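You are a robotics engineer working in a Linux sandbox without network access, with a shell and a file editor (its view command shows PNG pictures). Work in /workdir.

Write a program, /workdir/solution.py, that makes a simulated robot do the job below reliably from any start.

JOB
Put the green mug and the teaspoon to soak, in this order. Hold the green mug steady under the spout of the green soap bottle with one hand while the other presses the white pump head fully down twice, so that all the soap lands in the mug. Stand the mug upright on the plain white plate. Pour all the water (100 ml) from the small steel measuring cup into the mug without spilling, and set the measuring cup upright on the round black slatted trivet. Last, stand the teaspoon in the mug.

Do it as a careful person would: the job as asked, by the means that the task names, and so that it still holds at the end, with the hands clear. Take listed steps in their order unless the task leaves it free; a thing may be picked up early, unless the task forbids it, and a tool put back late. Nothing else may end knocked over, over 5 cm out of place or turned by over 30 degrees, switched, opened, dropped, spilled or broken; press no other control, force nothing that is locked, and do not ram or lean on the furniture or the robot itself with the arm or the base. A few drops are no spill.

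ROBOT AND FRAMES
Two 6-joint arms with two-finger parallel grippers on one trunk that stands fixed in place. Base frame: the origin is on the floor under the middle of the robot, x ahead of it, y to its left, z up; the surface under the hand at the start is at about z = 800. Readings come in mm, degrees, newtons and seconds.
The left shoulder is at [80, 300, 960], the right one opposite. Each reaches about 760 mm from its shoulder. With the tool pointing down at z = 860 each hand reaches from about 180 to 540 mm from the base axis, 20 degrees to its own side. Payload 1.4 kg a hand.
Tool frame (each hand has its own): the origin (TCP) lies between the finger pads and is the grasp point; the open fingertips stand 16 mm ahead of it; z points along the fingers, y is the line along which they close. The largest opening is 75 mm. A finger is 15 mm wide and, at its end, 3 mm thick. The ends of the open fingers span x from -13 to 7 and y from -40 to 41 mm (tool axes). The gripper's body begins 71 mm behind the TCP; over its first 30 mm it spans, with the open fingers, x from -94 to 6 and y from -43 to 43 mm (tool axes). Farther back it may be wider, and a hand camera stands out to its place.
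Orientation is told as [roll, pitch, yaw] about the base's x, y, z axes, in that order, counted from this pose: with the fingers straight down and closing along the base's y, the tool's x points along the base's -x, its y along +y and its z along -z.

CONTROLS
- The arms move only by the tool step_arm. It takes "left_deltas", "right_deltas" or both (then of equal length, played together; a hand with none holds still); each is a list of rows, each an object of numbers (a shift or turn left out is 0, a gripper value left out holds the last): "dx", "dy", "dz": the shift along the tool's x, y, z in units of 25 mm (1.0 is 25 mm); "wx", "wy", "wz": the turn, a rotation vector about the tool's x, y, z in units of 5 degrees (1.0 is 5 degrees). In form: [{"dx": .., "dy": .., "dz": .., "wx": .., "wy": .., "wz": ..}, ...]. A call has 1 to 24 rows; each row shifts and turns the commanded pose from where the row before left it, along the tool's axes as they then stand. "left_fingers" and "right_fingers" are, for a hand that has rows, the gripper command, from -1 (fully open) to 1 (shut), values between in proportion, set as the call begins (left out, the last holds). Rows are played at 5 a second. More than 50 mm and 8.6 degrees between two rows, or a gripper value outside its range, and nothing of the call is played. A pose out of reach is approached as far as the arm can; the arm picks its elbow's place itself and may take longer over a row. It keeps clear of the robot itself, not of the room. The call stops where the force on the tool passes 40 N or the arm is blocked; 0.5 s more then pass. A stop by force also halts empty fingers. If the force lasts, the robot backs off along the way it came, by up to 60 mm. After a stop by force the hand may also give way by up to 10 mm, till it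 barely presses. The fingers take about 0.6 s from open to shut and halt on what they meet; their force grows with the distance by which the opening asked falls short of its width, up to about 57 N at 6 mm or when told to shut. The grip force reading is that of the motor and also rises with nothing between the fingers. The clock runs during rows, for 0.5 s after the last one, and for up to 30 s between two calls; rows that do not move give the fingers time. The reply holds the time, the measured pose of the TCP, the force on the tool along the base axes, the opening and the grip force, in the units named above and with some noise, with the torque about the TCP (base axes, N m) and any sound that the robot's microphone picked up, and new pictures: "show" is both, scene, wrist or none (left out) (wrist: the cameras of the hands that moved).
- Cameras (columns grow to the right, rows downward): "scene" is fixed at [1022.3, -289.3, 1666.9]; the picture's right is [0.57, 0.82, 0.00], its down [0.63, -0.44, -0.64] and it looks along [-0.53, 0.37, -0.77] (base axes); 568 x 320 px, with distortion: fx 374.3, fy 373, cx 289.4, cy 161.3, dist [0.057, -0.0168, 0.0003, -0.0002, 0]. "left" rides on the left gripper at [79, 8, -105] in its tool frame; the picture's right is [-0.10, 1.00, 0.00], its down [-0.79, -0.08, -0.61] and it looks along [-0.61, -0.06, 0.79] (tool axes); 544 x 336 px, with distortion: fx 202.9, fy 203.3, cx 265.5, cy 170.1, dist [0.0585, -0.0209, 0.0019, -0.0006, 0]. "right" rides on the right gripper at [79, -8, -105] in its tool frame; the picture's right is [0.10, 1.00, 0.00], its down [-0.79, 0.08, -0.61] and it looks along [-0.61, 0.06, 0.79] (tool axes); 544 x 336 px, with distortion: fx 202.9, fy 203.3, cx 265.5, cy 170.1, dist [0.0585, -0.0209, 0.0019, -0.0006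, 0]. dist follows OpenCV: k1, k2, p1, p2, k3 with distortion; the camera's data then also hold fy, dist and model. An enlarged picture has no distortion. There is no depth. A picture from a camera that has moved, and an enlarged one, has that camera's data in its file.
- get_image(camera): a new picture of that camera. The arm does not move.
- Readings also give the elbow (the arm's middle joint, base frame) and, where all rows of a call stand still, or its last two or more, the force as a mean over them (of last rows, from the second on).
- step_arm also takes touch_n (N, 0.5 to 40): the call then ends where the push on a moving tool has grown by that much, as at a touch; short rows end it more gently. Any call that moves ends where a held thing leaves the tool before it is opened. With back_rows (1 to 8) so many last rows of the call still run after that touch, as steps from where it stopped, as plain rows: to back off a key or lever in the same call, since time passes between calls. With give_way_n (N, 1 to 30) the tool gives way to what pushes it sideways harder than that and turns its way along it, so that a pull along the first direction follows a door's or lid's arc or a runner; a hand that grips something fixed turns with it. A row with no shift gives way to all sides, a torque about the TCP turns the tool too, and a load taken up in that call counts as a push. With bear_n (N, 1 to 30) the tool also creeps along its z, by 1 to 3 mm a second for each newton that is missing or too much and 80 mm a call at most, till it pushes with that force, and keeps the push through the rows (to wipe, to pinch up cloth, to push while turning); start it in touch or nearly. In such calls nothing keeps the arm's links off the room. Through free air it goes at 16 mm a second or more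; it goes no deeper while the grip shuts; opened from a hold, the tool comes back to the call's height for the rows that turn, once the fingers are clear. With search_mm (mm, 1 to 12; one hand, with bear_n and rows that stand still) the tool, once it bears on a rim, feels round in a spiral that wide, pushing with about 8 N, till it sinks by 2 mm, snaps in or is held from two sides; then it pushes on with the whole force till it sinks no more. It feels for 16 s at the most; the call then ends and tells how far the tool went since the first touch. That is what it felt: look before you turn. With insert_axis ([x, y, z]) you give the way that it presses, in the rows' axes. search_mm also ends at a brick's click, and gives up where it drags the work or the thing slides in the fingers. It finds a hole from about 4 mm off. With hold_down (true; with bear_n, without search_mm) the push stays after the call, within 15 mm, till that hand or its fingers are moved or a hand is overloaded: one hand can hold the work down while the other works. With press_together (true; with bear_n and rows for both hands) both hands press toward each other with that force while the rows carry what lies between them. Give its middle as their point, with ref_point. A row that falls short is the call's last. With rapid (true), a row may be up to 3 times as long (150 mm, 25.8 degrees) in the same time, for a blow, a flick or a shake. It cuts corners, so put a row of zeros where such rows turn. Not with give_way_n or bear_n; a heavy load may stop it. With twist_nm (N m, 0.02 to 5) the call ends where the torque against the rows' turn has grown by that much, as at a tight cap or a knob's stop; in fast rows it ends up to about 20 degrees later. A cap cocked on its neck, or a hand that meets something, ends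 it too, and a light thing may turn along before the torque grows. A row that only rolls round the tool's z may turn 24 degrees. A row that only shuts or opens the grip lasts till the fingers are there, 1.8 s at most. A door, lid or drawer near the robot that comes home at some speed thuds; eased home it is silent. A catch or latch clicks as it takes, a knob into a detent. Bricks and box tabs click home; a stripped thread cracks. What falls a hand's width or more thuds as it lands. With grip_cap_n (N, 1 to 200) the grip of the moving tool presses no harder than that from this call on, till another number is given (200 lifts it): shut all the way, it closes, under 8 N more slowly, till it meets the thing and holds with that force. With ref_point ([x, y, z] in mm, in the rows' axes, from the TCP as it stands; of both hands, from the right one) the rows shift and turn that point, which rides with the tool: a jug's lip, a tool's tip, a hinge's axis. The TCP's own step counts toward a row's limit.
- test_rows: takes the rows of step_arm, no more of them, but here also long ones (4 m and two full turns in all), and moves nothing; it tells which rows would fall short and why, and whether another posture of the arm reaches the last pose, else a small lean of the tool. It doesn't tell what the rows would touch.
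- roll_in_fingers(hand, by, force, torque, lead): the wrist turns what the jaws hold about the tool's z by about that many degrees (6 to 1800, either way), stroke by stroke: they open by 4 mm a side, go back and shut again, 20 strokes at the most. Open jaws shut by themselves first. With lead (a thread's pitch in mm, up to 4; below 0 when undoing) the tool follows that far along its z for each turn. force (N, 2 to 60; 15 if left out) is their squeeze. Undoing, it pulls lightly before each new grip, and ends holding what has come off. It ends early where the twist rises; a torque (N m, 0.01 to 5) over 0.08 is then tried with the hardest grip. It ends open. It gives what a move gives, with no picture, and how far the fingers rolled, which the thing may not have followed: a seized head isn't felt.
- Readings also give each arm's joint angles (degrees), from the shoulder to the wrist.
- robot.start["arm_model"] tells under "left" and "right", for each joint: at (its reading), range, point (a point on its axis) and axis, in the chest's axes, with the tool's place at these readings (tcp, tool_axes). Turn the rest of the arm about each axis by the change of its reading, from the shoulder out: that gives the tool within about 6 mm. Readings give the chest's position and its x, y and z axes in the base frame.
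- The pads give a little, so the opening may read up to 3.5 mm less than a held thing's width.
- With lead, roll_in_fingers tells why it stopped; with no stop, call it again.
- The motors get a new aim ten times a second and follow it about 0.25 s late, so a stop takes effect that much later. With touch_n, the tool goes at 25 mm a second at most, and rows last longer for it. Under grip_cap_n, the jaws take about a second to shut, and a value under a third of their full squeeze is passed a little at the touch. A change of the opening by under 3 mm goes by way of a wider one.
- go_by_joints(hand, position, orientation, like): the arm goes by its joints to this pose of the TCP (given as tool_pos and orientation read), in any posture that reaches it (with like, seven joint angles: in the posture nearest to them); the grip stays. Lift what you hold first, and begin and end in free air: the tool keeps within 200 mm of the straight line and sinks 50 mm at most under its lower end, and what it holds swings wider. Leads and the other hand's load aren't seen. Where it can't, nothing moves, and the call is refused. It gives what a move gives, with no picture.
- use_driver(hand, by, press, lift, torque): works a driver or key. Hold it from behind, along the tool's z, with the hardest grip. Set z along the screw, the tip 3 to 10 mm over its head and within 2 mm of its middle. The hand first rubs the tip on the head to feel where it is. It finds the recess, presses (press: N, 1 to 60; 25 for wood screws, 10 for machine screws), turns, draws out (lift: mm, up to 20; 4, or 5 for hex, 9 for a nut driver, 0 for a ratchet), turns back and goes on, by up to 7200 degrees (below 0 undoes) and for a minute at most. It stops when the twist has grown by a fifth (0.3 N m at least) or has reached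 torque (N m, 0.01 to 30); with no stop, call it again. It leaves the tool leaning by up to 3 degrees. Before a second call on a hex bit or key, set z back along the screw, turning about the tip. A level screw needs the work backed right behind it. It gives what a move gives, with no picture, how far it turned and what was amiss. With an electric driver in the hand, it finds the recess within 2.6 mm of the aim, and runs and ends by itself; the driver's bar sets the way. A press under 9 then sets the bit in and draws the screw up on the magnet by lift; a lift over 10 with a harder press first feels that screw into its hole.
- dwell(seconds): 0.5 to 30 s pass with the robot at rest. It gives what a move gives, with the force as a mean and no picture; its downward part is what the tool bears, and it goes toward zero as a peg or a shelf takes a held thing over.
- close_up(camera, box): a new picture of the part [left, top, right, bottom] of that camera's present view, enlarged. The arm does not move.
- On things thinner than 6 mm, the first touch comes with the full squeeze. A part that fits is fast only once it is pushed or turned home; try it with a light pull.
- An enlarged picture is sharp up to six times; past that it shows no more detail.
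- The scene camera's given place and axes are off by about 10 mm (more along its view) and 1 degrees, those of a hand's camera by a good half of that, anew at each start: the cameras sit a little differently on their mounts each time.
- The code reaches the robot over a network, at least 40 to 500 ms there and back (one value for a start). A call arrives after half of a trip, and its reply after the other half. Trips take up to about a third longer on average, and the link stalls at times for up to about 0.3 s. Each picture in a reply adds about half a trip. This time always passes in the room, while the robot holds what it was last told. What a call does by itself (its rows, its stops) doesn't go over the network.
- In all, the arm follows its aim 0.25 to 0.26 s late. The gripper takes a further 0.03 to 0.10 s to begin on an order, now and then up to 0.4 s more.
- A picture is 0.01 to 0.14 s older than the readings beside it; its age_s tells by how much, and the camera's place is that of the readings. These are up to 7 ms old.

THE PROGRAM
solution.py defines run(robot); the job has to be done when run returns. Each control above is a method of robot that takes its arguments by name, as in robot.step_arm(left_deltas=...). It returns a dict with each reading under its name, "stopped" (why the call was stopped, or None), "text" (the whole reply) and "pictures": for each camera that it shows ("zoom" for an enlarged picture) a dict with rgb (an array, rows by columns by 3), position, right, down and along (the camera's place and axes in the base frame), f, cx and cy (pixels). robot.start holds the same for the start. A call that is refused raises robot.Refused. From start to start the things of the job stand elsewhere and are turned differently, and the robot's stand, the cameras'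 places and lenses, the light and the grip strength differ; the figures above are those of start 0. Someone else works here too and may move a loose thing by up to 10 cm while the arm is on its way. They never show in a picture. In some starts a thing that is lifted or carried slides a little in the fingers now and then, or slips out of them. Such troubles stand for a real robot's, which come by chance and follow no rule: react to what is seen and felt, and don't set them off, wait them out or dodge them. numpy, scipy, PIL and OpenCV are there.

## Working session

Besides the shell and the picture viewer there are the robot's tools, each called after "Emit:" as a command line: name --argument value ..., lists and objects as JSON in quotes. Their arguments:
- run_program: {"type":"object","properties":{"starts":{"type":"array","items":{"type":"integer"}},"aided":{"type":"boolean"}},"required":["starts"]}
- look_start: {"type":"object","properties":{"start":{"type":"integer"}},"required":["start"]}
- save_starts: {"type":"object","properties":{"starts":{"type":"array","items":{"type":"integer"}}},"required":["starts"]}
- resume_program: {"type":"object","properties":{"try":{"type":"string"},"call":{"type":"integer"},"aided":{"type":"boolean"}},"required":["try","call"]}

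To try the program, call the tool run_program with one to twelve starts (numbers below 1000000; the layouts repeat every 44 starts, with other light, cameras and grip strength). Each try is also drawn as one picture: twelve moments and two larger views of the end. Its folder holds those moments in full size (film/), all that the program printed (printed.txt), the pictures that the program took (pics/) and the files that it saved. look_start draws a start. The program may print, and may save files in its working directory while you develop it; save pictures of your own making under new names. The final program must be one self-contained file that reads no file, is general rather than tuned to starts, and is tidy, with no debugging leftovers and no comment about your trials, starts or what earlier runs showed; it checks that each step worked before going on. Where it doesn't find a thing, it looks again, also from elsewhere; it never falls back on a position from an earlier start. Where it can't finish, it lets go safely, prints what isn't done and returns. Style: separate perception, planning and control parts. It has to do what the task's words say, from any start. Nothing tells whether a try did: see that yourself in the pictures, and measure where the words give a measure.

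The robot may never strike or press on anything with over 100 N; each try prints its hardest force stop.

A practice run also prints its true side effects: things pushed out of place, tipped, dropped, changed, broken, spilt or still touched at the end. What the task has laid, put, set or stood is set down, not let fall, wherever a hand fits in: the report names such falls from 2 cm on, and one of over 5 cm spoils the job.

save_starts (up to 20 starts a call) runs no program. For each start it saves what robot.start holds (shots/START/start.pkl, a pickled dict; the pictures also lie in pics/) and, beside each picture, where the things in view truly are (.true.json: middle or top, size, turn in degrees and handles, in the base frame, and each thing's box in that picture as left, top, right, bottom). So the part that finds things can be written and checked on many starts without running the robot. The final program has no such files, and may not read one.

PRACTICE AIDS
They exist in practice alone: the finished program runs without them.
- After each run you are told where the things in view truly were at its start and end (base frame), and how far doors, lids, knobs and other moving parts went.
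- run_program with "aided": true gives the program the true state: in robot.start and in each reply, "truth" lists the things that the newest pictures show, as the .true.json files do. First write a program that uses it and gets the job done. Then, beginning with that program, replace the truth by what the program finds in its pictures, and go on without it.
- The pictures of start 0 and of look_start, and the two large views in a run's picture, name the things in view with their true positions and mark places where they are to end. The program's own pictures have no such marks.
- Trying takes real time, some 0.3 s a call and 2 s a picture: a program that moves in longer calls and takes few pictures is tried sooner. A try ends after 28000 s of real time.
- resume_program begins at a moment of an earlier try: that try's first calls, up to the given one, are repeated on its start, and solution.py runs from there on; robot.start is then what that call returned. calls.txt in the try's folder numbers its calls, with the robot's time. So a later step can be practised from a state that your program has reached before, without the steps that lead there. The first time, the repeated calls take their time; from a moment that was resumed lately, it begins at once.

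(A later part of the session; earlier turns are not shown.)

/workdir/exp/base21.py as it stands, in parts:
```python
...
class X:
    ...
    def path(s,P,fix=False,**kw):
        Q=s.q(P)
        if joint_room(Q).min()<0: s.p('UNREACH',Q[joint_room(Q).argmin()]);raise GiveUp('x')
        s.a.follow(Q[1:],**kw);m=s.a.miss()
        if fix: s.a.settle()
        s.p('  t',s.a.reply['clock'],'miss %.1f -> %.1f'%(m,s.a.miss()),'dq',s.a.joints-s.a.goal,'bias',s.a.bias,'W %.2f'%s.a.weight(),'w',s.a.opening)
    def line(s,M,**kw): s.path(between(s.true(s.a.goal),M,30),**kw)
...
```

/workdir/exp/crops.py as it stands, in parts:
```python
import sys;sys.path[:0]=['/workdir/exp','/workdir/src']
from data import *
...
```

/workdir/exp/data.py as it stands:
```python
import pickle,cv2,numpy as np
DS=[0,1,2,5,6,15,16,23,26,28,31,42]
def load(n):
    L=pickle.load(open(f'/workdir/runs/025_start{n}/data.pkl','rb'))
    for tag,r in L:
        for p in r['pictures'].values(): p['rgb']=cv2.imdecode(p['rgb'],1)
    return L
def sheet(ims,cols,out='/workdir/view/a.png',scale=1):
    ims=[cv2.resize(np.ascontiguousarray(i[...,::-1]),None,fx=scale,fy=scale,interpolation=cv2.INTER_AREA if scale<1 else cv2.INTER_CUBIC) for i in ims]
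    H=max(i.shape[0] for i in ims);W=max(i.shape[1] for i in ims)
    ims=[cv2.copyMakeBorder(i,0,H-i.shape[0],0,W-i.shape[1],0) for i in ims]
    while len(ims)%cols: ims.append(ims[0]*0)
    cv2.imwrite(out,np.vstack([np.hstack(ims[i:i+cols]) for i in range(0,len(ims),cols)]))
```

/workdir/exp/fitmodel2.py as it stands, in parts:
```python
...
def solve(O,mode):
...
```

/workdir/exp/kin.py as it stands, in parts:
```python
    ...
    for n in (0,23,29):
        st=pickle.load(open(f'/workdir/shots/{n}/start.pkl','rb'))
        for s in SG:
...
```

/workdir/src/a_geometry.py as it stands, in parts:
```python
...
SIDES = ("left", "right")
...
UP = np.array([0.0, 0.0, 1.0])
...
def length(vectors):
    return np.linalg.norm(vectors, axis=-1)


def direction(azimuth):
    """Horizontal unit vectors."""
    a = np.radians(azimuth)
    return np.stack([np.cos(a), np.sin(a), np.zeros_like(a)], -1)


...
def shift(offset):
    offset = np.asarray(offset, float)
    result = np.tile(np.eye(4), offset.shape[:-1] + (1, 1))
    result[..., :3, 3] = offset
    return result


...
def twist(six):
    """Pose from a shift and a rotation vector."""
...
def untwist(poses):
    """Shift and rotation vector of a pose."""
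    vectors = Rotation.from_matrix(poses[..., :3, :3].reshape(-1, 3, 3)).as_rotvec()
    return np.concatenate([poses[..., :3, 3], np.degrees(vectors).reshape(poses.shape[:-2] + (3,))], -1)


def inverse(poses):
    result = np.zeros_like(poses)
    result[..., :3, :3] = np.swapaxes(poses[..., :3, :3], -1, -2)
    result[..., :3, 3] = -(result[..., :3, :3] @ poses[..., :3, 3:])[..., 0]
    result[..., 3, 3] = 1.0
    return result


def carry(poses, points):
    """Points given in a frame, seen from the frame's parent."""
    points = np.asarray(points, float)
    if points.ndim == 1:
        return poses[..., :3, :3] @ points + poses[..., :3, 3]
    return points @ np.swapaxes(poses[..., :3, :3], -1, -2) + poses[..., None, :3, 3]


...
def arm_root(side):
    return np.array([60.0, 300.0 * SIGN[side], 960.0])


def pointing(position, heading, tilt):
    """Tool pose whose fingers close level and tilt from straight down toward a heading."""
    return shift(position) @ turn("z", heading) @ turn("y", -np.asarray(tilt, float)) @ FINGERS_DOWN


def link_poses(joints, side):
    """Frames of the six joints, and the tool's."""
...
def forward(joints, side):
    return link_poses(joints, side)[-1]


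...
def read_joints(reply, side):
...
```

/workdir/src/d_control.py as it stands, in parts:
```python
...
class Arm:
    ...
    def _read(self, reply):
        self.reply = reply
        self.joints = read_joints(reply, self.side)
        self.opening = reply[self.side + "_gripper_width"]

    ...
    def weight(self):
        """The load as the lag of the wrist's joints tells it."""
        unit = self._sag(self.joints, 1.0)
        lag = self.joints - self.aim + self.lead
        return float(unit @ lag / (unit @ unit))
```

View /workdir/view/a.png

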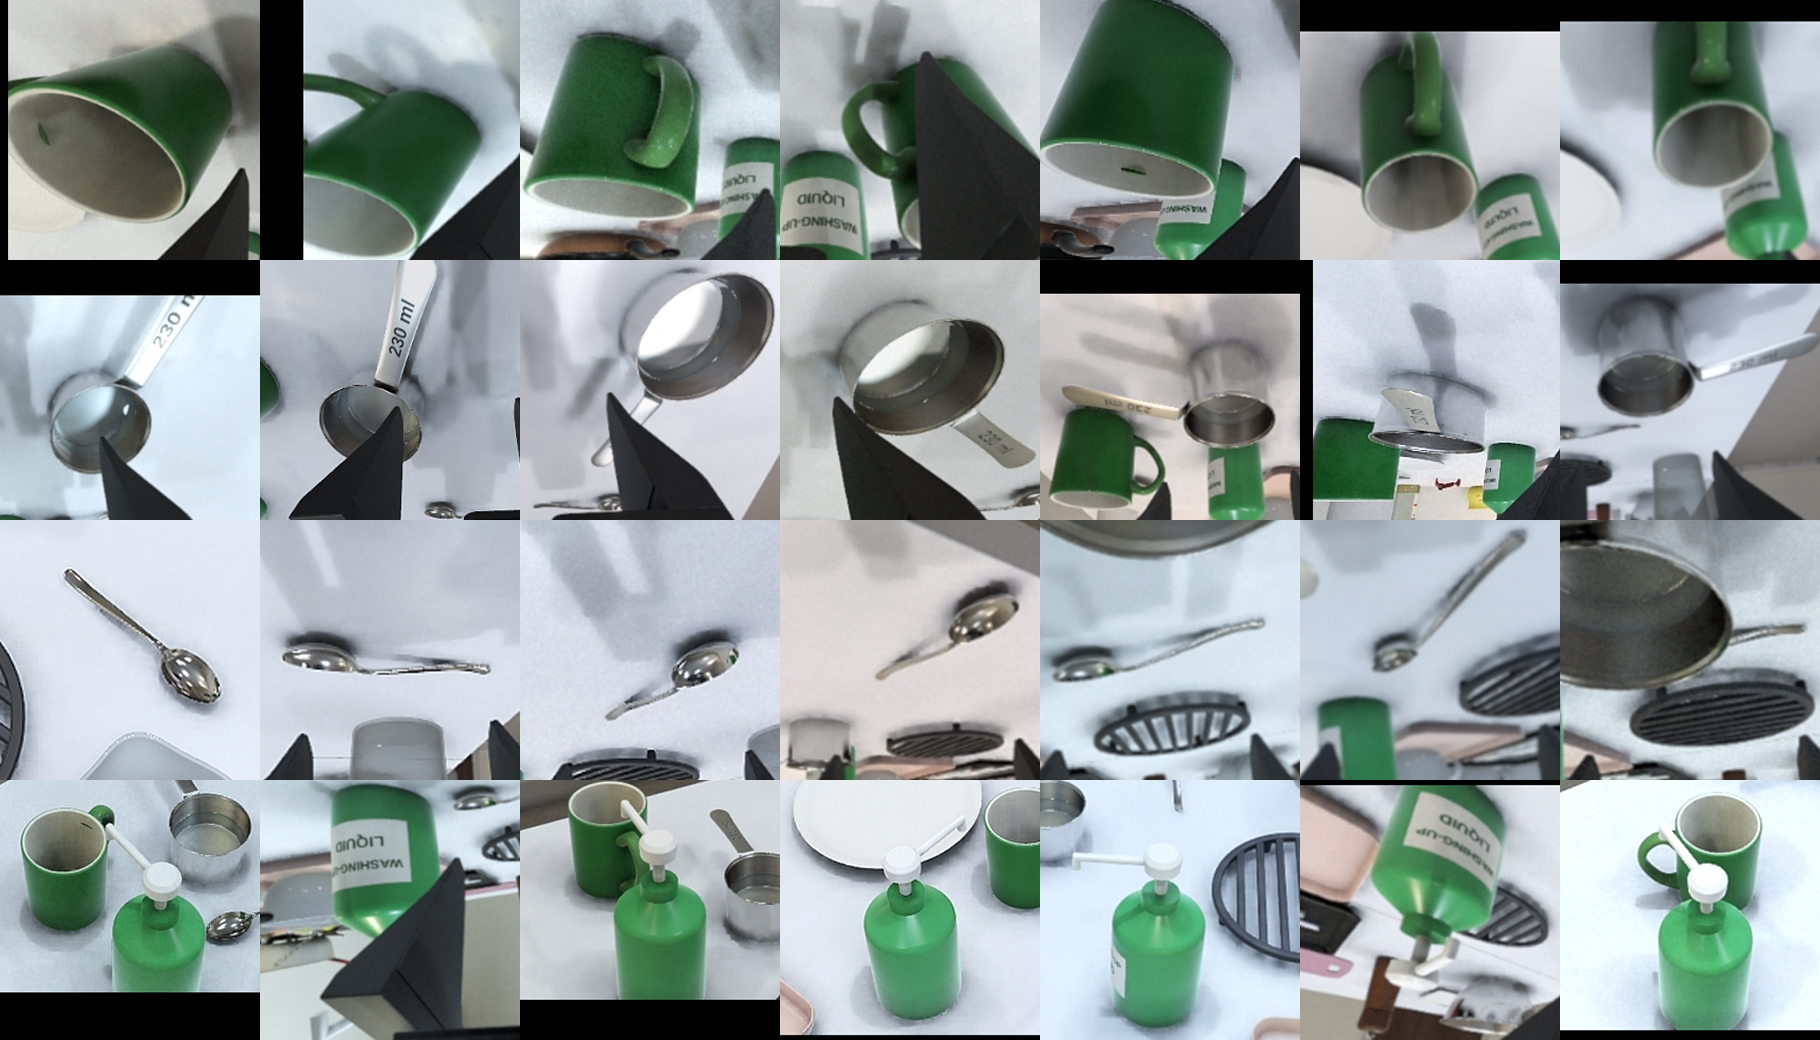

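```bash
cd /workdir && cat > src/a_models.py <<'E'
from a_geometry import *  # dev-only

# ---- Solids: upright drums (radius, bottom, top) and beads (x, y, z, radius). ----


def spaced(points, count):
    """Evenly spaced points on a line through the given ones."""
    points = np.asarray(points, float)
    way = np.r_[0.0, np.cumsum(length(np.diff(points, axis=0)))]
    return np.stack([np.interp(np.linspace(0.0, way[-1], count), way, column) for column in points.T], -1)


def beads(points, count, radius):
    return np.c_[spaced(points, count), np.full(count, float(radius))]


def arc(radius, height, first=-180.0, last=180.0):
    return radius * direction(np.linspace(first, last, 73)) + height * UP


def move_beads(poses, spheres):
    centres = carry(poses, spheres[:, :3])
    return np.concatenate([centres, np.broadcast_to(spheres[:, 3:], centres.shape[:-1] + (1,))], -1)


def finger_beads(opening, sign):
    ridges = (beads([(4, 2, 14), (4, 2, -64)], 6, 2), beads([(-5, 2, 14), (-58, 2, -42), (-92, 2, -54)], 8, 2),
              beads([(3, 7, -10), (3, 21, -62)], 4, 3), beads([(-28, 8, -12), (-57, 15, -43), (-91, 20, -60)], 4, 3))
    return (np.vstack(ridges) + [0, opening / 2.0, 0, 0]) * [1, sign, 1, 1]


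PALM = np.vstack([beads([(-6, y, -78), (-82, y, -78)], 4, 14) for y in (-31, 0, 31)])
MOTOR = beads([(-44, 0, -108), (-44, 0, -166)], 3, 34)
CAMERA_STALK = np.vstack([beads([(0, 0, -117), (56, 0, -117)], 4, 12), [(84, 0, -113, 23)]])
LIMBS = ((4, beads([(0, 0, 20), (0, 0, 74)], 2, 42)), (2, beads([(0, 0, 0), (60, 0, 60)], 2, 46)),
         (2, beads([(95, 0, 60), (215, 0, 60)], 4, 36)), (1, beads([(0, 0, 60), (0, 0, 225)], 4, 42)))


def hand_parts(opening):
    """The convex parts of a hand, in its tool frame."""
    return [finger_beads(opening, 1), finger_beads(opening, -1), PALM, MOTOR, CAMERA_STALK]


def arm_parts(joints, side, opening):
    """The convex parts of a hand and its arm."""
    frames = link_poses(joints, side)
    return ([move_beads(frames[-1], part) for part in hand_parts(opening)]
            + [move_beads(frames[link], part) for link, part in LIMBS])


@dataclass
class Solid:
    drums: tuple = ()
    beads: np.ndarray = field(default_factory=lambda: np.zeros((0, 4)))

    def parts(self):
        """The convex parts, each as beads."""
        drums = [np.vstack([beads(arc(radius, height), 13, 0)[1:] for height in (bottom, (bottom + top) / 2, top)])
                 for radius, bottom, top in self.drums]
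        return drums + ([self.beads] if len(self.beads) else [])


# Each thing's frame: origin under its axis, x toward its handle, its spout or the spoon's bowl.
MUG_RADIUS, MUG_HEIGHT, MUG_FLOOR = 39.0, 95.0, 6.0
CUP_RADIUS, CUP_HEIGHT = 39.0, 52.0
MUG_HANDLE = np.array([(42, 0, 80), (54, 0, 81), (65, 0, 74), (71, 0, 62), (71, 0, 50), (66, 0, 37), (55, 0, 27), (42, 0, 23)])
SPOON_HANDLE = np.array([(-69, 0, 2), (-48, 0, 4.5), (-25, 0, 9.5), (-5, 0, 13), (10, 0, 12), (25, 0, 7.5)])
SPOON_TIP = np.array([70.0, 0.0, 8.0])
PUMP_TOP, NOZZLE = np.array([0.0, 0.0, 176.0]), np.array([70.0, 0.0, 160.0])
SEAT_HEIGHT = {"table": 0.0, "plate": 6.0, "trivet": 18.0}

SOLIDS = {
    "mug": Solid(((MUG_RADIUS, 0, MUG_HEIGHT),), beads(MUG_HANDLE, 8, 8)),
    "cup": Solid(((CUP_RADIUS, 0, CUP_HEIGHT),), beads([(48, 0, 49), (117, 0, 49)], 6, 10)),
    "spoon": Solid((), np.vstack([beads(SPOON_HANDLE, 8, 4), beads([(37, 0, 6), (58, 0, 6)], 2, 13)])),
    "bottle": Solid(((40, 0, 108), (17, 108, 176)), beads([(20, 0, 169), (70, 0, 169), (70, 0, 164)], 7, 5)),
    "plate": Solid(((100, 0, 20),)),
    "trivet": Solid(((90, 0, 18),)),
    "roll": Solid(((56, 0, 230),)),
    "jug": Solid(((62, 0, 145),)),
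}
E
cat > src/b_perception.py <<'E'
from a_models import *  # dev-only

# ======================================================================================
# PERCEPTION: outlines of the things, matched to pictures and fused in one belief
# ======================================================================================

# A mark is a point of a thing with what a picture should show there. Its columns: point (3),
# tangent (3), radius of the tube whose outline it lies on (signed), cue, weight.
EDGE, GREEN, NOT_GREEN, DARK, PLAIN = range(5)


def marks(points, count, radius=0.0, cue=EDGE, weight=1.0):
    """Marks along a line; with a radius, along both outlines of a tube round it."""
    cuts = spaced(points, 2 * count + 1)
    tangents = np.diff(cuts[::2], axis=0)
    rows = np.c_[cuts[1::2], tangents / length(tangents)[:, None]]
    return np.vstack([np.c_[rows, np.tile([offset, cue, weight], (count, 1))] for offset in {radius, -radius}])


def upright(bottom, top):
    return [(0, 0, bottom), (0, 0, top)]


def mirrored(points):
    return np.asarray(points) * [1, -1, 1]


def _spoon_marks():
    angle = np.radians(np.linspace(-160, 160, 41))
    bowl = np.c_[47 + 23 * np.cos(angle), 14.3 * np.sin(angle) * (1 - 0.12 * np.cos(angle)), np.full(41, 8.0)]
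    around = [(-82, 0, 0), (-72, 17, 0), (10, 17, 0), (45, 30, 0), (84, 12, 0), (84, 0, 0)]
    return [marks(bowl, 20), marks(SPOON_HANDLE[:3], 6, 3.5), marks(SPOON_HANDLE[2:], 6, 2.2),
            marks([(-70, -3, 2), (-70, 3, 2)], 1, weight=3), marks([(34, 0, 5), (62, 0, 5)], 3, 6, DARK),
            marks(around, 8, cue=PLAIN, weight=0.6), marks(mirrored(around), 8, cue=PLAIN, weight=0.6)]


CUP_HANDLE_SIDE = np.array([(43, 7.5, 48), (85, 9.2, 49), (114, 10.5, 50), (122, 8, 50), (126, 2, 50)])

# For each thing: the marks that look alike from every side, and those that tell how it is turned.
MARKS = {
    "mug": ([marks(arc(38, 95), 28), marks(arc(38, 1), 20, weight=0.7), marks(upright(8, 90), 7, 39),
             *[marks(arc(39, z), 10, cue=GREEN) for z in (15, 45, 78)], marks(arc(18, 95), 6, cue=NOT_GREEN, weight=2)],
            [marks(MUG_HANDLE, 10, 5.5), marks(MUG_HANDLE[1:-1], 8, cue=GREEN)]),
    "cup": ([marks(arc(38.5, 52), 32), marks(upright(8, 48), 3, 37, weight=0.4), marks(arc(36, 1), 16, weight=0.3),
             marks(arc(20, 52), 6, cue=NOT_GREEN), marks(arc(62, 0), 10, cue=PLAIN, weight=0.3)],
            [marks(CUP_HANDLE_SIDE, 10), marks(mirrored(CUP_HANDLE_SIDE), 10)]),
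    "spoon": ([], _spoon_marks()),
    "bottle": ([marks(upright(8, 96), 8, 40), marks(arc(39, 1), 20, weight=0.7), marks(arc(40, 98), 16, weight=0.4),
                marks(upright(120, 131), 2, 16), marks(arc(15, 176), 10, weight=0.6), marks(upright(162, 175), 2, 15, weight=0.6),
                *[marks(arc(r, z), 8, cue=GREEN) for r, z in ((40, 12), (40, 90), (28, 109), (15, 128))],
                marks(arc(7, 176), 4, cue=NOT_GREEN)],
               [marks([(17, 0, 169), (72, 0, 169)], 7, 3.5, weight=0.8), marks([(20, 0, 169), (70, 0, 169)], 4, cue=NOT_GREEN),
                *[marks(arc(40, z, -40, 40), 4, cue=NOT_GREEN) for z in (35, 65)], marks(arc(40, 50, 70, 290), 10, cue=GREEN)]),
    "plate": ([marks(arc(99, 19), 48), marks(arc(85, 16), 12, cue=PLAIN), marks(arc(40, 6), 6, cue=PLAIN)], []),
    "trivet": ([marks(arc(90, 16), 48), marks(arc(85, 18), 24, cue=DARK), marks(arc(108, 16), 12, cue=PLAIN)], []),
    "roll": ([marks(arc(56, 230), 24), marks(arc(20, 230), 12), marks(upright(10, 225), 10, 56), marks(arc(56, 0), 16),
              marks(arc(11, 230), 4, cue=DARK), marks(arc(39, 230), 8, cue=PLAIN), marks(arc(56, 110), 8, cue=PLAIN)], []),
    "jug": ([marks(arc(60, 145), 28), marks([(0, 0, 10), (0, 0, 70)], 4, 52), marks([(0, 0, 70), (0, 0, 135)], 4, 57),
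             marks(arc(50, 1), 20), marks(arc(30, 100), 6, cue=NOT_GREEN)], []),
}


@dataclass
class Outline:
    marks: np.ndarray
    core: tuple = None

    @classmethod
    def of(cls, name, turned=True):
        round_part, turned_part = MARKS[name]
        drums = SOLIDS[name].drums if name in ("mug", "cup", "bottle", "roll") else ()
        core = (drums[0][0] - 4.0, 4.0, min(drums[0][2], 98.0 if name == "bottle" else np.inf) - 3.0) if drums else None
        return cls(np.vstack(round_part + (turned_part if turned else [])).astype(np.float32), core)

    def behind_core(self, points, rays):
        """Which points the thing's own body hides."""
        if self.core is None:
            return np.zeros(points.shape[:-1], bool)
        radius, bottom, top = self.core
        x, y, z = np.moveaxis(points, -1, 0)
        dx, dy, dz = np.moveaxis(rays, -1, 0)
        a, b = dx * dx + dy * dy + 1e-6, x * dx + y * dy
        root = np.sqrt(np.maximum(b * b - a * (x * x + y * y - radius ** 2), 0.0))
        dz = np.where(dz == 0, 1e-6, dz)
        low, high = (bottom - z) / dz, (top - z) / dz
        enter = np.maximum(np.maximum((-b - root) / a, np.minimum(low, high)), 0.0)
        return enter < np.minimum((-b + root) / a, np.maximum(low, high))


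def camera_pose(picture):
    pose = shift(picture["position"])
    axes = np.stack([picture[axis] for axis in ("right", "down", "along")], -1)
    pose[:3, :3] = Rotation.from_matrix(axes).as_matrix()
    return pose


def pinhole(picture, f, centre, size):
    """The picture as a plain pinhole camera would have taken it, and where it has content."""
    lens = np.array([[picture["f"], 0, picture["cx"]], [0, picture.get("fy", picture["f"]), picture["cy"]], [0, 0, 1]])
    plain = np.array([[f, 0, centre[0]], [0, f, centre[1]], [0, 0, 1]])
    u, v = cv2.initUndistortRectifyMap(lens, np.asarray(picture.get("dist", np.zeros(5))), None, plain, size, cv2.CV_32FC1)
    height, width = picture["rgb"].shape[:2]
    inset = np.minimum(np.minimum(u, width - 1 - u), np.minimum(v, height - 1 - v))
    return cv2.remap(picture["rgb"], u, v, cv2.INTER_LINEAR, borderMode=cv2.BORDER_REPLICATE), np.maximum(inset, 0.0)


def ramp(values, low, high):
    return np.clip((values - low) / (high - low), 0.0, 1.0)


class View:
    """Pictures from one place, joined and turned into maps of the cues."""

    def __init__(self, camera, pictures):
        self.camera, self.f = camera, float(pictures[0]["f"])
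        corners = np.array([(np.array([(0, 0), p["rgb"].shape[1::-1]]) - (p["cx"], p["cy"])) * self.f / p["f"] for p in pictures])
        self.centre = -corners[:, 0].min(0)
        self.size = tuple(int(n) for n in corners[:, 1].max(0) + self.centre)
        total, share = np.zeros(self.size[::-1] + (3,), np.float32), np.zeros(self.size[::-1], np.float32)
        for picture in pictures:
            rgb, inset = pinhole(picture, self.f, self.centre, self.size)
            total += rgb * (inset + 1e-4)[..., None]
            share += inset + 1e-4
        self.rgb = (total / share[..., None]).astype(np.uint8)
        self.blank = share < 2.5
        self.cover = np.where(self.blank, 0, np.inf).astype(np.float32)
        self._find_cues()

    def _find_cues(self):
        smooth = cv2.GaussianBlur(self.rgb.astype(np.float32), (0, 0), 0.9)
        gx, gy = (cv2.Sobel(smooth, cv2.CV_32F, *order, scale=0.125) for order in ((1, 0), (0, 1)))
        power, doubled = cv2.cartToPolar((gx * gx - gy * gy).mean(-1), 2.0 * (gx * gy).mean(-1))
        slope = np.sqrt(power)
        grain = float(np.clip(np.percentile(slope[::3, ::3], 35), 0.35, 1.2))
        dx, dy = (np.int16(50.0 * part) for part in cv2.polarToCart(slope, doubled / 2.0))
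        ridge = cv2.Canny(dx, dy, 90.0 * grain, 140.0 * grain, L2gradient=True) > 0
        strength = (ridge * slope / (slope + 4.0 * grain)).astype(np.float32)
        self._edges, self._blurred = cv2.merge(cv2.polarToCart(strength, doubled)), (None, None)

        red, green, blue = cv2.split(smooth + 6.0)
        bright, dim = np.maximum(np.maximum(red, green), blue), np.minimum(np.minimum(red, green), blue)
        white = np.percentile(bright[::3, ::3], 92)
        greenness = ramp(1.0 - np.maximum(red, blue) / green, 0.08, 0.22)
        calm = 1.0 - ramp(cv2.blur(slope, (3, 3)), 2.0 + 2.0 * grain, 5.0 + 3.0 * grain)
        plain = calm * ramp(bright / white, 0.45, 0.6) * ramp(dim / bright, 0.72, 0.8)
        cues = [np.ones_like(red), greenness, 1.0 - greenness, 1.0 - ramp(bright / white, 0.6, 0.8), plain]
        self.cues = np.stack([np.uint8(255.0 * cue) for cue in cues], -1)

    def edges(self, blur):
        """Thin edges as vectors of twice their normal's angle, spread over some pixels."""
        blur = 1.5 ** round(np.log(blur) / np.log(1.5))
        if self._blurred[0] != blur:
            self._blurred = blur, cv2.GaussianBlur(self._edges, (0, 0), blur) * np.float32(2.5 * blur)
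        return self._blurred[1]

    def pixels(self, points):
        """Pixels of points that are given in the camera's frame."""
        return points[..., :2] * (self.f / np.maximum(points[..., 2:], 10.0)) + self.centre.astype(points.dtype)

    def cells(self, pixels):
        u, v = (np.clip(pixels[..., i] + 0.5, 0, self.size[i] - 1).astype(np.int32) for i in (0, 1))
        return v, u

    def hide(self, parts):
        """Note the convex parts (in the camera's frame) that may stand before a thing."""
        self.cover.fill(np.inf)
        rim = direction(np.arange(0.0, 360.0, 45.0))
        for part in sorted(parts, key=lambda part: -part[:, 2].mean()):
            part = part[part[:, 2] > 15.0]
            if len(part):
                points = (part[:, None, :3] + (part[:, None, 3:] + 2.0) * rim).reshape(-1, 3)
                hull = cv2.convexHull(np.int32(np.clip(self.pixels(points), -5000, 5000)))
                cv2.fillConvexPoly(self.cover, hull, float(part[:, 2].mean()))
        self.cover[self.blank] = 0.0

    def project(self, outline, poses):
        """Pixels, normals and depths of the marks, and which of them face the camera."""
        poses = poses.astype(np.float32) if len(poses) > 10 else poses
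        points, tangents, radii = outline.marks[:, :3], outline.marks[:, 3:6], outline.marks[:, 6:7]
        rays = inverse(poses)[:, None, :3, 3] - points
        across = np.cross(tangents, rays)
        distance = np.sqrt((across * across).sum(-1, keepdims=True)) + 1e-6
        across /= distance
        sine = np.clip(radii / distance, -0.9, 0.9)
        normals = np.sqrt(1.0 - sine * sine) * across + sine * np.cross(across, tangents)
        points = points + radii * normals
        rotations = np.swapaxes(poses[:, :3, :3], 1, 2)
        inside = points @ rotations + poses[:, None, :3, 3]
        normals = (normals @ rotations)[..., :2]
        normals /= np.sqrt((normals * normals).sum(-1, keepdims=True)) + 1e-9
        return self.pixels(inside), normals, inside[..., 2], ~outline.behind_core(points, rays)

    def strength(self, cells, normals, blur):
        """How strong an edge with these normals lies at these cells; negative for one that crosses."""
        field, (x, y) = self.edges(blur)[cells], np.moveaxis(normals, -1, 0)
        return np.clip(field[..., 0] * (x * x - y * y) + field[..., 1] * 2.0 * x * y, -0.5, 0.8)

    def judge(self, outline, poses, blur):
        """For each pose: how well what is seen of the thing fits (about 0 to 1), and how much is seen."""
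        cue, weights = outline.marks[:, 7].astype(int), outline.marks[:, 8]
        fits, shares = [], []
        for chunk in np.array_split(poses, 1 + len(poses) * len(cue) // 100000):
            pixels, normals, depths, facing = self.project(outline, chunk)
            cells = self.cells(pixels)
            seen = weights * (facing & (self.cover[cells] > np.maximum(depths, 0.0)) & (depths > 20.0))
            edge, colour = seen * (cue == EDGE), seen * (cue != EDGE)
            fit = (edge * self.strength(cells, normals, blur)).sum(1) / (0.8 * edge.sum(1) + 1.0)
            fits.append(fit - (colour * (1.0 - self.cues[cells + (cue,)] / np.float32(255))).sum(1) / (colour.sum(1) + 1.0))
            shares.append(edge.sum(1) / ((weights * facing * (cue == EDGE)).sum(1) + 1e-6))
        return np.concatenate(fits), np.concatenate(shares)


def evidence(fit, share):
    return share * (fit - 0.15)


@dataclass
class Match:
    """A thing's pose in one view, as a twist from the expected one."""
    step: np.ndarray
    information: np.ndarray
    fit: float
    share: float
    surprise: float


def normal_motion(view, outline, pose, step):
    """The marks at a pose, and how far each moves across its edge for each part of a twist."""
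    pixels, normals, depths, facing = view.project(outline, pose @ twist(step + np.vstack([np.zeros(6), 0.01 * np.eye(6)])))
    seen = facing[0] & (view.cover[view.cells(pixels[0])] > np.maximum(depths[0], 0.0)) & (depths[0] > 20.0)
    seen &= outline.marks[:, 7] == EDGE
    jacobian = ((pixels[1:] - pixels[0]) * normals[0]).sum(-1).T / 0.01
    return pixels[0][seen], normals[0][seen], depths[0][seen], outline.marks[seen, 8], jacobian[seen]


def refine(view, outline, pose, prior, step):
    """Pull the outline onto the nearest edges."""
    offsets, information = np.arange(-8.0, 8.5, 0.5), np.zeros((6, 6))
    for width in (3.0, 2.5, 2.0, 1.6, 1.4, 1.4):
        pixels, normals, depths, weights, jacobian = normal_motion(view, outline, pose, step)
        cells = view.cells(pixels[:, None] + offsets[:, None] * normals[:, None])
        pull = np.maximum(view.strength(cells, normals[:, None], 0.7), 0.0) ** 2 * np.exp(-0.5 * (offsets / width) ** 2)
        total = pull.sum(1) + 1e-9
        variance = (0.7 ** 2 + (0.7 * view.f / depths) ** 2) * max(1.0, len(pixels) / 16.0)
        weighted = jacobian.T * (weights * total / (total + 0.3) / variance)
        information = weighted @ jacobian
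        step = step + np.linalg.solve(information + prior, weighted @ (pull @ offsets / total) - prior @ step)
    fit, share = view.judge(outline, (pose @ twist(step))[None], 1.5)
    return Match(step, information, float(fit[0]), float(share[0]), float(step @ prior @ step))


def match(view, outline, pose, spread, rng):
    """The best fit among the poses that a covariance round the expected one allows."""
    root, prior = np.linalg.cholesky(spread), np.linalg.inv(spread)
    jacobian = normal_motion(view, outline, pose, np.zeros(6))[-1]
    doubt = np.sqrt(((jacobian @ root) ** 2).sum(1).mean()) if len(jacobian) else 0.0
    best, scale = np.zeros((1, 6)), 1.3
    while doubt * scale > 1.2:
        count = int(np.clip(60.0 * doubt * scale, 150, 1500))
        tries = np.vstack([best, best[np.arange(count) % len(best)] + scale * rng.standard_normal((count, 6))])
        merit = evidence(*view.judge(outline, pose @ twist(tries @ root.T), np.clip(doubt * scale / 3.5, 1.5, 6.0)))
        best, scale = tries[np.argsort(0.006 * (tries ** 2).sum(1) - merit)[:20]], 0.5 * scale
    found = [refine(view, outline, pose, prior, step) for step in np.vstack([np.zeros(6), best[:3] @ root.T])[:1 + 3 * (len(best) > 1)]]
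    return max(found, key=lambda m: evidence(m.fit, m.share) - 0.006 * m.surprise)


class Belief:
    """A Kalman filter over the errors of cameras and arms and over the poses of the things.

    Each block of the state has six numbers. A thing's block is a twist from its anchor, which lies
    in the base frame or, while the thing is held, in the tool frame of its holder.
    """

    ARM_DOUBT = {"offset": [0.7, 0.7, 0.7, 3.5, 1.5, 1.5], "base": [15, 8, 10, 0.2, 0.2, 0.2],
                 "mount": [3.5, 3.5, 3.5, 0.4, 0.4, 0.4], "slack": [0.12, 0.15, 0.15, 0.25, 0.25, 0.25]}
    MATCH_FLOOR = np.diag(np.square([0.6, 0.6, 0.6, 0.6, 0.6, 1.0]))

    def __init__(self, start):
        doubts = {"scene": [6, 6, 12, 0.7, 0.7, 0.7], **{name: np.ones(6) for name in SOLIDS},
                  **{(side, part): doubt for side in SIDES for part, doubt in self.ARM_DOUBT.items()}}
        self.block = {key: slice(6 * i, 6 * i + 6) for i, key in enumerate(doubts)}
        self.state = np.zeros(6 * len(doubts))
        self.spread = np.diag(np.square(np.concatenate(list(doubts.values()))))
        self.anchor, self.holder = {}, {}
        self.scene = camera_pose(start["pictures"]["scene"])
        self.joints = {side: read_joints(start, side) for side in SIDES}
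        self.opening = {side: start[side + "_gripper_width"] for side in SIDES}
        self.mount = {}
        for side in SIDES:
            read = forward(self.joints[side], side)
            self.mount[side] = inverse(read) @ camera_pose(start["pictures"][side])
            self.tell(lambda x: self.tool(side, x)[..., :3, 3] - read[:3, 3], [6.0, 6.0, 6.0])

    def _part(self, key, x):
        return (self.state if x is None else x)[..., self.block[key]]

    def model_joints(self, side, x=None):
        """The angles at which the links truly stand."""
        return self.joints[side] + self._part((side, "offset"), x) + self._part((side, "slack"), x)

    def base(self, side, x=None):
        return shift(arm_root(side)) @ twist(self._part((side, "base"), x)) @ shift(-arm_root(side))

    def tool(self, side, x=None):
        return self.base(side, x) @ forward(self.model_joints(side, x), side)

    def camera(self, camera, x=None):
        if camera == "scene":
            return self.scene @ twist(self._part("scene", x))
        return self.tool(camera, x) @ self.mount[camera] @ twist(self._part((camera, "mount"), x))

    def local(self, name, x=None):
        """A thing's pose in its holder's tool frame, or in the base frame if it has no holder."""
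        return self.anchor[name] @ twist(self._part(name, x))

    def pose(self, name, x=None):
        return self.tool(self.holder[name], x) @ self.local(name, x) if name in self.holder else self.local(name, x)

    def parts(self, without=()):
        """The convex parts of the arms and of the things."""
        arms = [move_beads(self.base(side), part) for side in SIDES
                for part in arm_parts(self.model_joints(side), side, self.opening[side])]
        return arms + [move_beads(self.pose(name), part) for name in self.anchor if name not in without
                       for part in SOLIDS[name].parts()]

    def _neighbours(self):
        return self.state + np.vstack([np.zeros_like(self.state), 0.01 * np.eye(len(self.state))])

    def linearise(self, function):
        """A pose that depends on the state, and how it twists as the state changes."""
        poses = function(self._neighbours())
        return poses[0], untwist(inverse(poses[0]) @ poses[1:]).T / 0.01

    def doubt(self, function):
        """The standard deviations of a pose that depends on the state."""
        jacobian = self.linearise(function)[1]
        return np.sqrt(np.diag(jacobian @ self.spread @ jacobian.T))

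    def _update(self, jacobian, information, pull):
        cross = self.spread @ jacobian.T
        gain = cross @ np.linalg.inv(np.eye(len(pull)) + information @ jacobian @ cross)
        self.state = self.state + gain @ pull
        spread = self.spread - gain @ information @ cross.T
        self.spread = (spread + spread.T) / 2.0

    def tell(self, function, doubt):
        """Take in that a function of the state is zero, within these standard deviations."""
        values, information = function(self._neighbours()), np.diag(1.0 / np.square(doubt))
        self._update((values[1:] - values[0]).T / 0.01, information, -information @ values[0])

    def absorb(self, jacobian, found):
        """Take in a match of the pose that has this jacobian."""
        pull = (np.linalg.inv(jacobian @ self.spread @ jacobian.T) + found.information) @ found.step
        damping = np.linalg.inv(np.eye(6) + found.information @ self.MATCH_FLOOR)
        self._update(jacobian, damping @ found.information, damping @ pull)

    def loosen(self, key, doubt):
        self.spread[self.block[key], self.block[key]] += np.diag(np.square(doubt))

    def define(self, name, function, doubt, holder=None):
        """Give a thing a new pose, as a function of the state, with some more doubt."""
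        self.anchor[name], jacobian = self.linearise(function)
        change = np.eye(len(self.state))
        change[self.block[name]] = jacobian
        self.spread = change @ self.spread @ change.T
        self.state[self.block[name]] = 0.0
        self.loosen(name, doubt)
        self.holder.pop(name, None)
        if holder:
            self.holder[name] = holder

    def place(self, name, pose, doubt):
        self.define(name, lambda x: np.tile(pose, (len(x), 1, 1)), doubt)

    def forget(self, name):
        self.anchor.pop(name, None)
        self.holder.pop(name, None)

    def arm_moved(self, side, joints, opening):
        """The play in an arm's joints changes as it moves."""
        block, moved = self.block[side, "slack"], np.abs(joints - self.joints[side]).max()
        keep = np.exp(-moved / 40.0) * (1.0 - 0.1 * min(moved, 1.0))
        self.state[block] *= keep
        self.spread[block] *= keep
        self.spread[:, block] *= keep
        self.loosen((side, "slack"), np.sqrt(1.0 - keep ** 2) * np.array(self.ARM_DOUBT["slack"]))
        self.joints[side], self.opening[side] = joints, opening
E
cat > exp/fingers.py <<'E'
import sys;sys.path[:0]=['/workdir/exp','/workdir/src']
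from b_perception import *
import pickle
from data import sheet
# mean picture over starts, per camera, in a common pinhole
ims=[]
for s in SIDES:
    acc=[]
    for n in range(60):
        st=pickle.load(open(f'/workdir/shots/{n}/start.pkl','rb'));p=st['pictures'][s]
        M=inverse(forward(read_joints(st,s),s))@camera_pose(p)
        if n<3: print(s,untwist(M).round(2),round(p['f']),p['cx'],p['cy'],st[s+'_gripper_width'])
        acc.append(pinhole(p,600,(800,450),(1600,1000))[0].mean(-1)<70)
    m=np.mean(acc,0);np.save(f'/tmp/fing_{s}.npy',m);np.save(f'/tmp/M_{s}.npy',M)
    im=np.repeat(np.uint8(255*m)[...,None],3,-1)
    im[cv2.Canny(np.uint8(255*(cv2.GaussianBlur(m,(0,0),3)>.5)),50,100)>0]=(255,0,0)
    for g in (1,-1):
        for b in finger_beads(75,g):
            c=carry(inverse(M),b[:3])
            if c[2]>10: cv2.circle(im,(int(800+600*c[0]/c[2]),int(450+600*c[1]/c[2])),int(600*b[3]/c[2]),(0,200,0),1)
    for u in range(0,1600,100): cv2.putText(im,str(u),(u,330),0,.5,(0,255,255));cv2.line(im,(u,300),(u,1000),(0,90,90))
    for v in range(300,1000,100): cv2.putText(im,str(v),(0,v),0,.5,(0,255,255));cv2.line(im,(0,v),(1600,v),(0,90,90))
    ims.append(im[300:])
sheet(ims,1,scale=.8)
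E
python3 exp/fingers.py
```

```text
left [  80.      7.64 -104.23  -28.57  -31.5    91.86] 203 265.5 170.1 75.0
left [  78.28    7.56 -103.89  -28.5   -31.27   91.7 ] 203 265.5 170.1 75.0
left [  78.51    8.81 -104.13  -28.47  -31.35   91.77] 203 265.5 170.1 75.0
right [  79.39   -7.1  -105.19  -30.77  -27.84   81.22] 203 265.5 170.1 75.0
right [  79.11   -8.73 -105.7   -30.6   -27.58   81.05] 203 265.5 170.1 75.0
right [  78.18   -8.21 -105.8   -30.59  -27.77   81.09] 203 265.5 170.1 75.0
```

View /workdir/view/a.png

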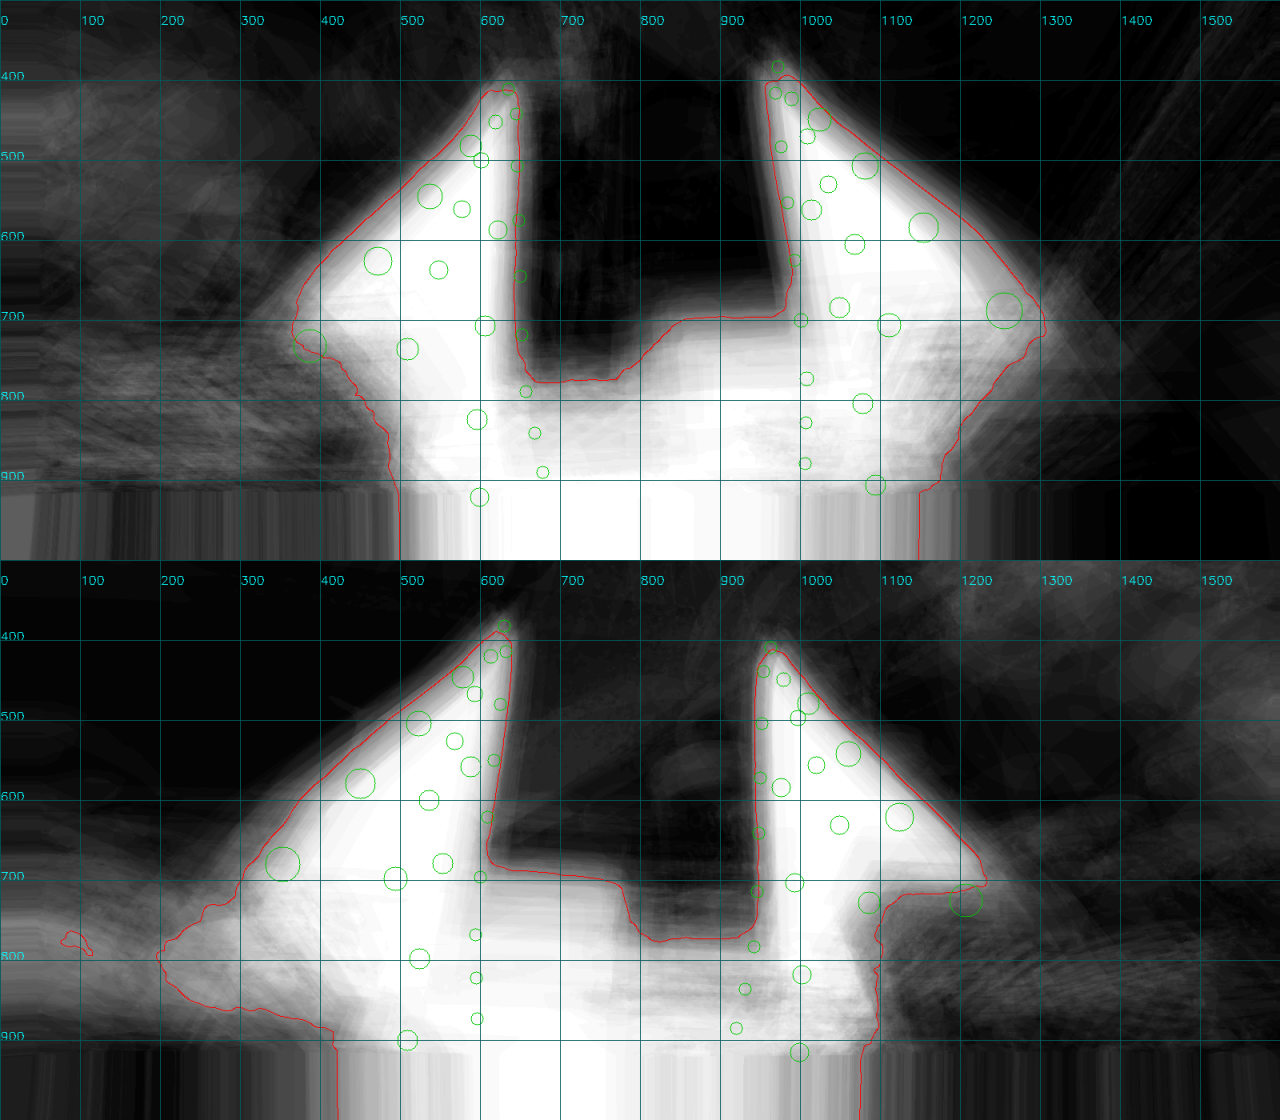

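```bash
cd /workdir && cat > exp/fitfing.py <<'E'
import sys;sys.path[:0]=['/workdir/exp','/workdir/src']
from b_perception import *
import pickle
np.set_printoptions(precision=2,suppress=True,linewidth=200)
V=[]
for n in range(0,60):
    st=pickle.load(open(f'/workdir/shots/{n}/start.pkl','rb'))
    for s in SIDES:
        p=st['pictures'][s];M=inverse(forward(read_joints(st,s),s))@camera_pose(p)
        v=View(s,[p]);v.cues=v.cues;V.append((s,v,M))
Z=np.array([12,0,-15,-30,-45,-54.]);par=np.r_[[3.5,7,12,17,22,24.5],[0,0,0,0]]
IN=np.array([(-7,14),(-20,2),(-35,-14),(-48,-29.)])
def outl(par,w=75):
    R=[]
    for g in(1,-1):
        R+=[marks(np.c_[np.full(6,6),g*(w/2+par[:6]),Z],12),marks(np.c_[IN[:,0],g*(w/2+par[6:]),IN[:,1]],9)]
    return Outline(np.vstack(R).astype(np.float32))
rng=np.random.default_rng(0);S0=np.diag(np.square([3.5,3.5,3.5,.4,.4,.4]))
for it in range(4):
    o=outl(par);A=np.zeros((10,10));b=np.zeros(10);steps=[];fits=[]
    for s,v,M in V:
        f=lambda x:inverse(M@twist(x));P=f(np.vstack([np.zeros(6),.01*np.eye(6)]));H=untwist(inverse(P[0])@P[1:]).T/.01;S=H@S0@H.T
        m=match(v,o,P[0],S,rng);fits.append(m.fit)
        if m.fit<.5: continue
        steps.append(m.step);Q=(P[0]@twist(m.step))[None]
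        px,nr,dp,_=v.project(o,Q);px,nr=px[0],nr[0];off=np.arange(-6,6.1,.25)
        pull=np.maximum(v.strength(v.cells(px[:,None]+off[:,None]*nr[:,None]),nr[:,None],.7),0)**2*np.exp(-.5*(off/2)**2);t=pull.sum(1)+1e-9;r=pull@off/t;w=t/(t+.6)
        Jp=np.stack([((v.project(outl(par+.1*e),Q)[0][0]-px)*nr).sum(-1)/.1 for e in np.eye(10)],-1)
        Js=np.stack([((v.project(o,Q@twist(.1*e))[0][0]-px)*nr).sum(-1)/.1 for e in np.eye(6)],-1)
        W=np.diag(w/4);C=np.linalg.inv(np.diag(4/(w+1e-6))+Js@S@Js.T);r=r+Js@m.step
        A+=Jp.T@C@Jp;b+=Jp.T@C@r
    print(it,'fit',np.percentile(fits,[5,25,50]),'mean',np.mean(steps,0),'sd',np.std(steps,0));par=par+np.linalg.solve(A+.1*np.eye(10),b);print(par)
E
time python3 exp/fitfing.py
```

```text
0 fit [0.62 0.76 0.8 ] mean [-0.06 -0.25 -5.44  0.02 -0.25  0.  ] sd [4.51 3.86 4.55 0.11 0.1  0.11]
[ 2.78  4.18  9.24 15.55 21.52 22.81  0.19  0.82  1.74  2.34]
1 fit [0.83 0.89 0.93] mean [ 0.26 -0.22 -0.9   0.02  0.01  0.  ] sd [4.54 3.82 5.   0.11 0.09 0.11]
[ 3.1   5.01  8.61 15.16 21.44 24.1   0.22  0.73  1.8   2.58]
2 fit [0.84 0.91 0.94] mean [ 0.11 -0.27 -0.28  0.02  0.    0.  ] sd [4.64 3.84 5.11 0.12 0.09 0.1 ]
[ 3.1   5.01  8.41 14.97 21.25 24.16  0.2   0.68  1.77  2.56]
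3 fit [0.85 0.91 0.94] mean [ 0.24 -0.29 -0.31  0.02 -0.    0.  ] sd [4.68 3.84 5.18 0.12 0.09 0.1 ]
[ 3.08  5.    8.35 14.92 21.19 24.16  0.21  0.68  1.78  2.57]
real	0m27.974s
user	0m27.607s
sys	0m0.903s
```

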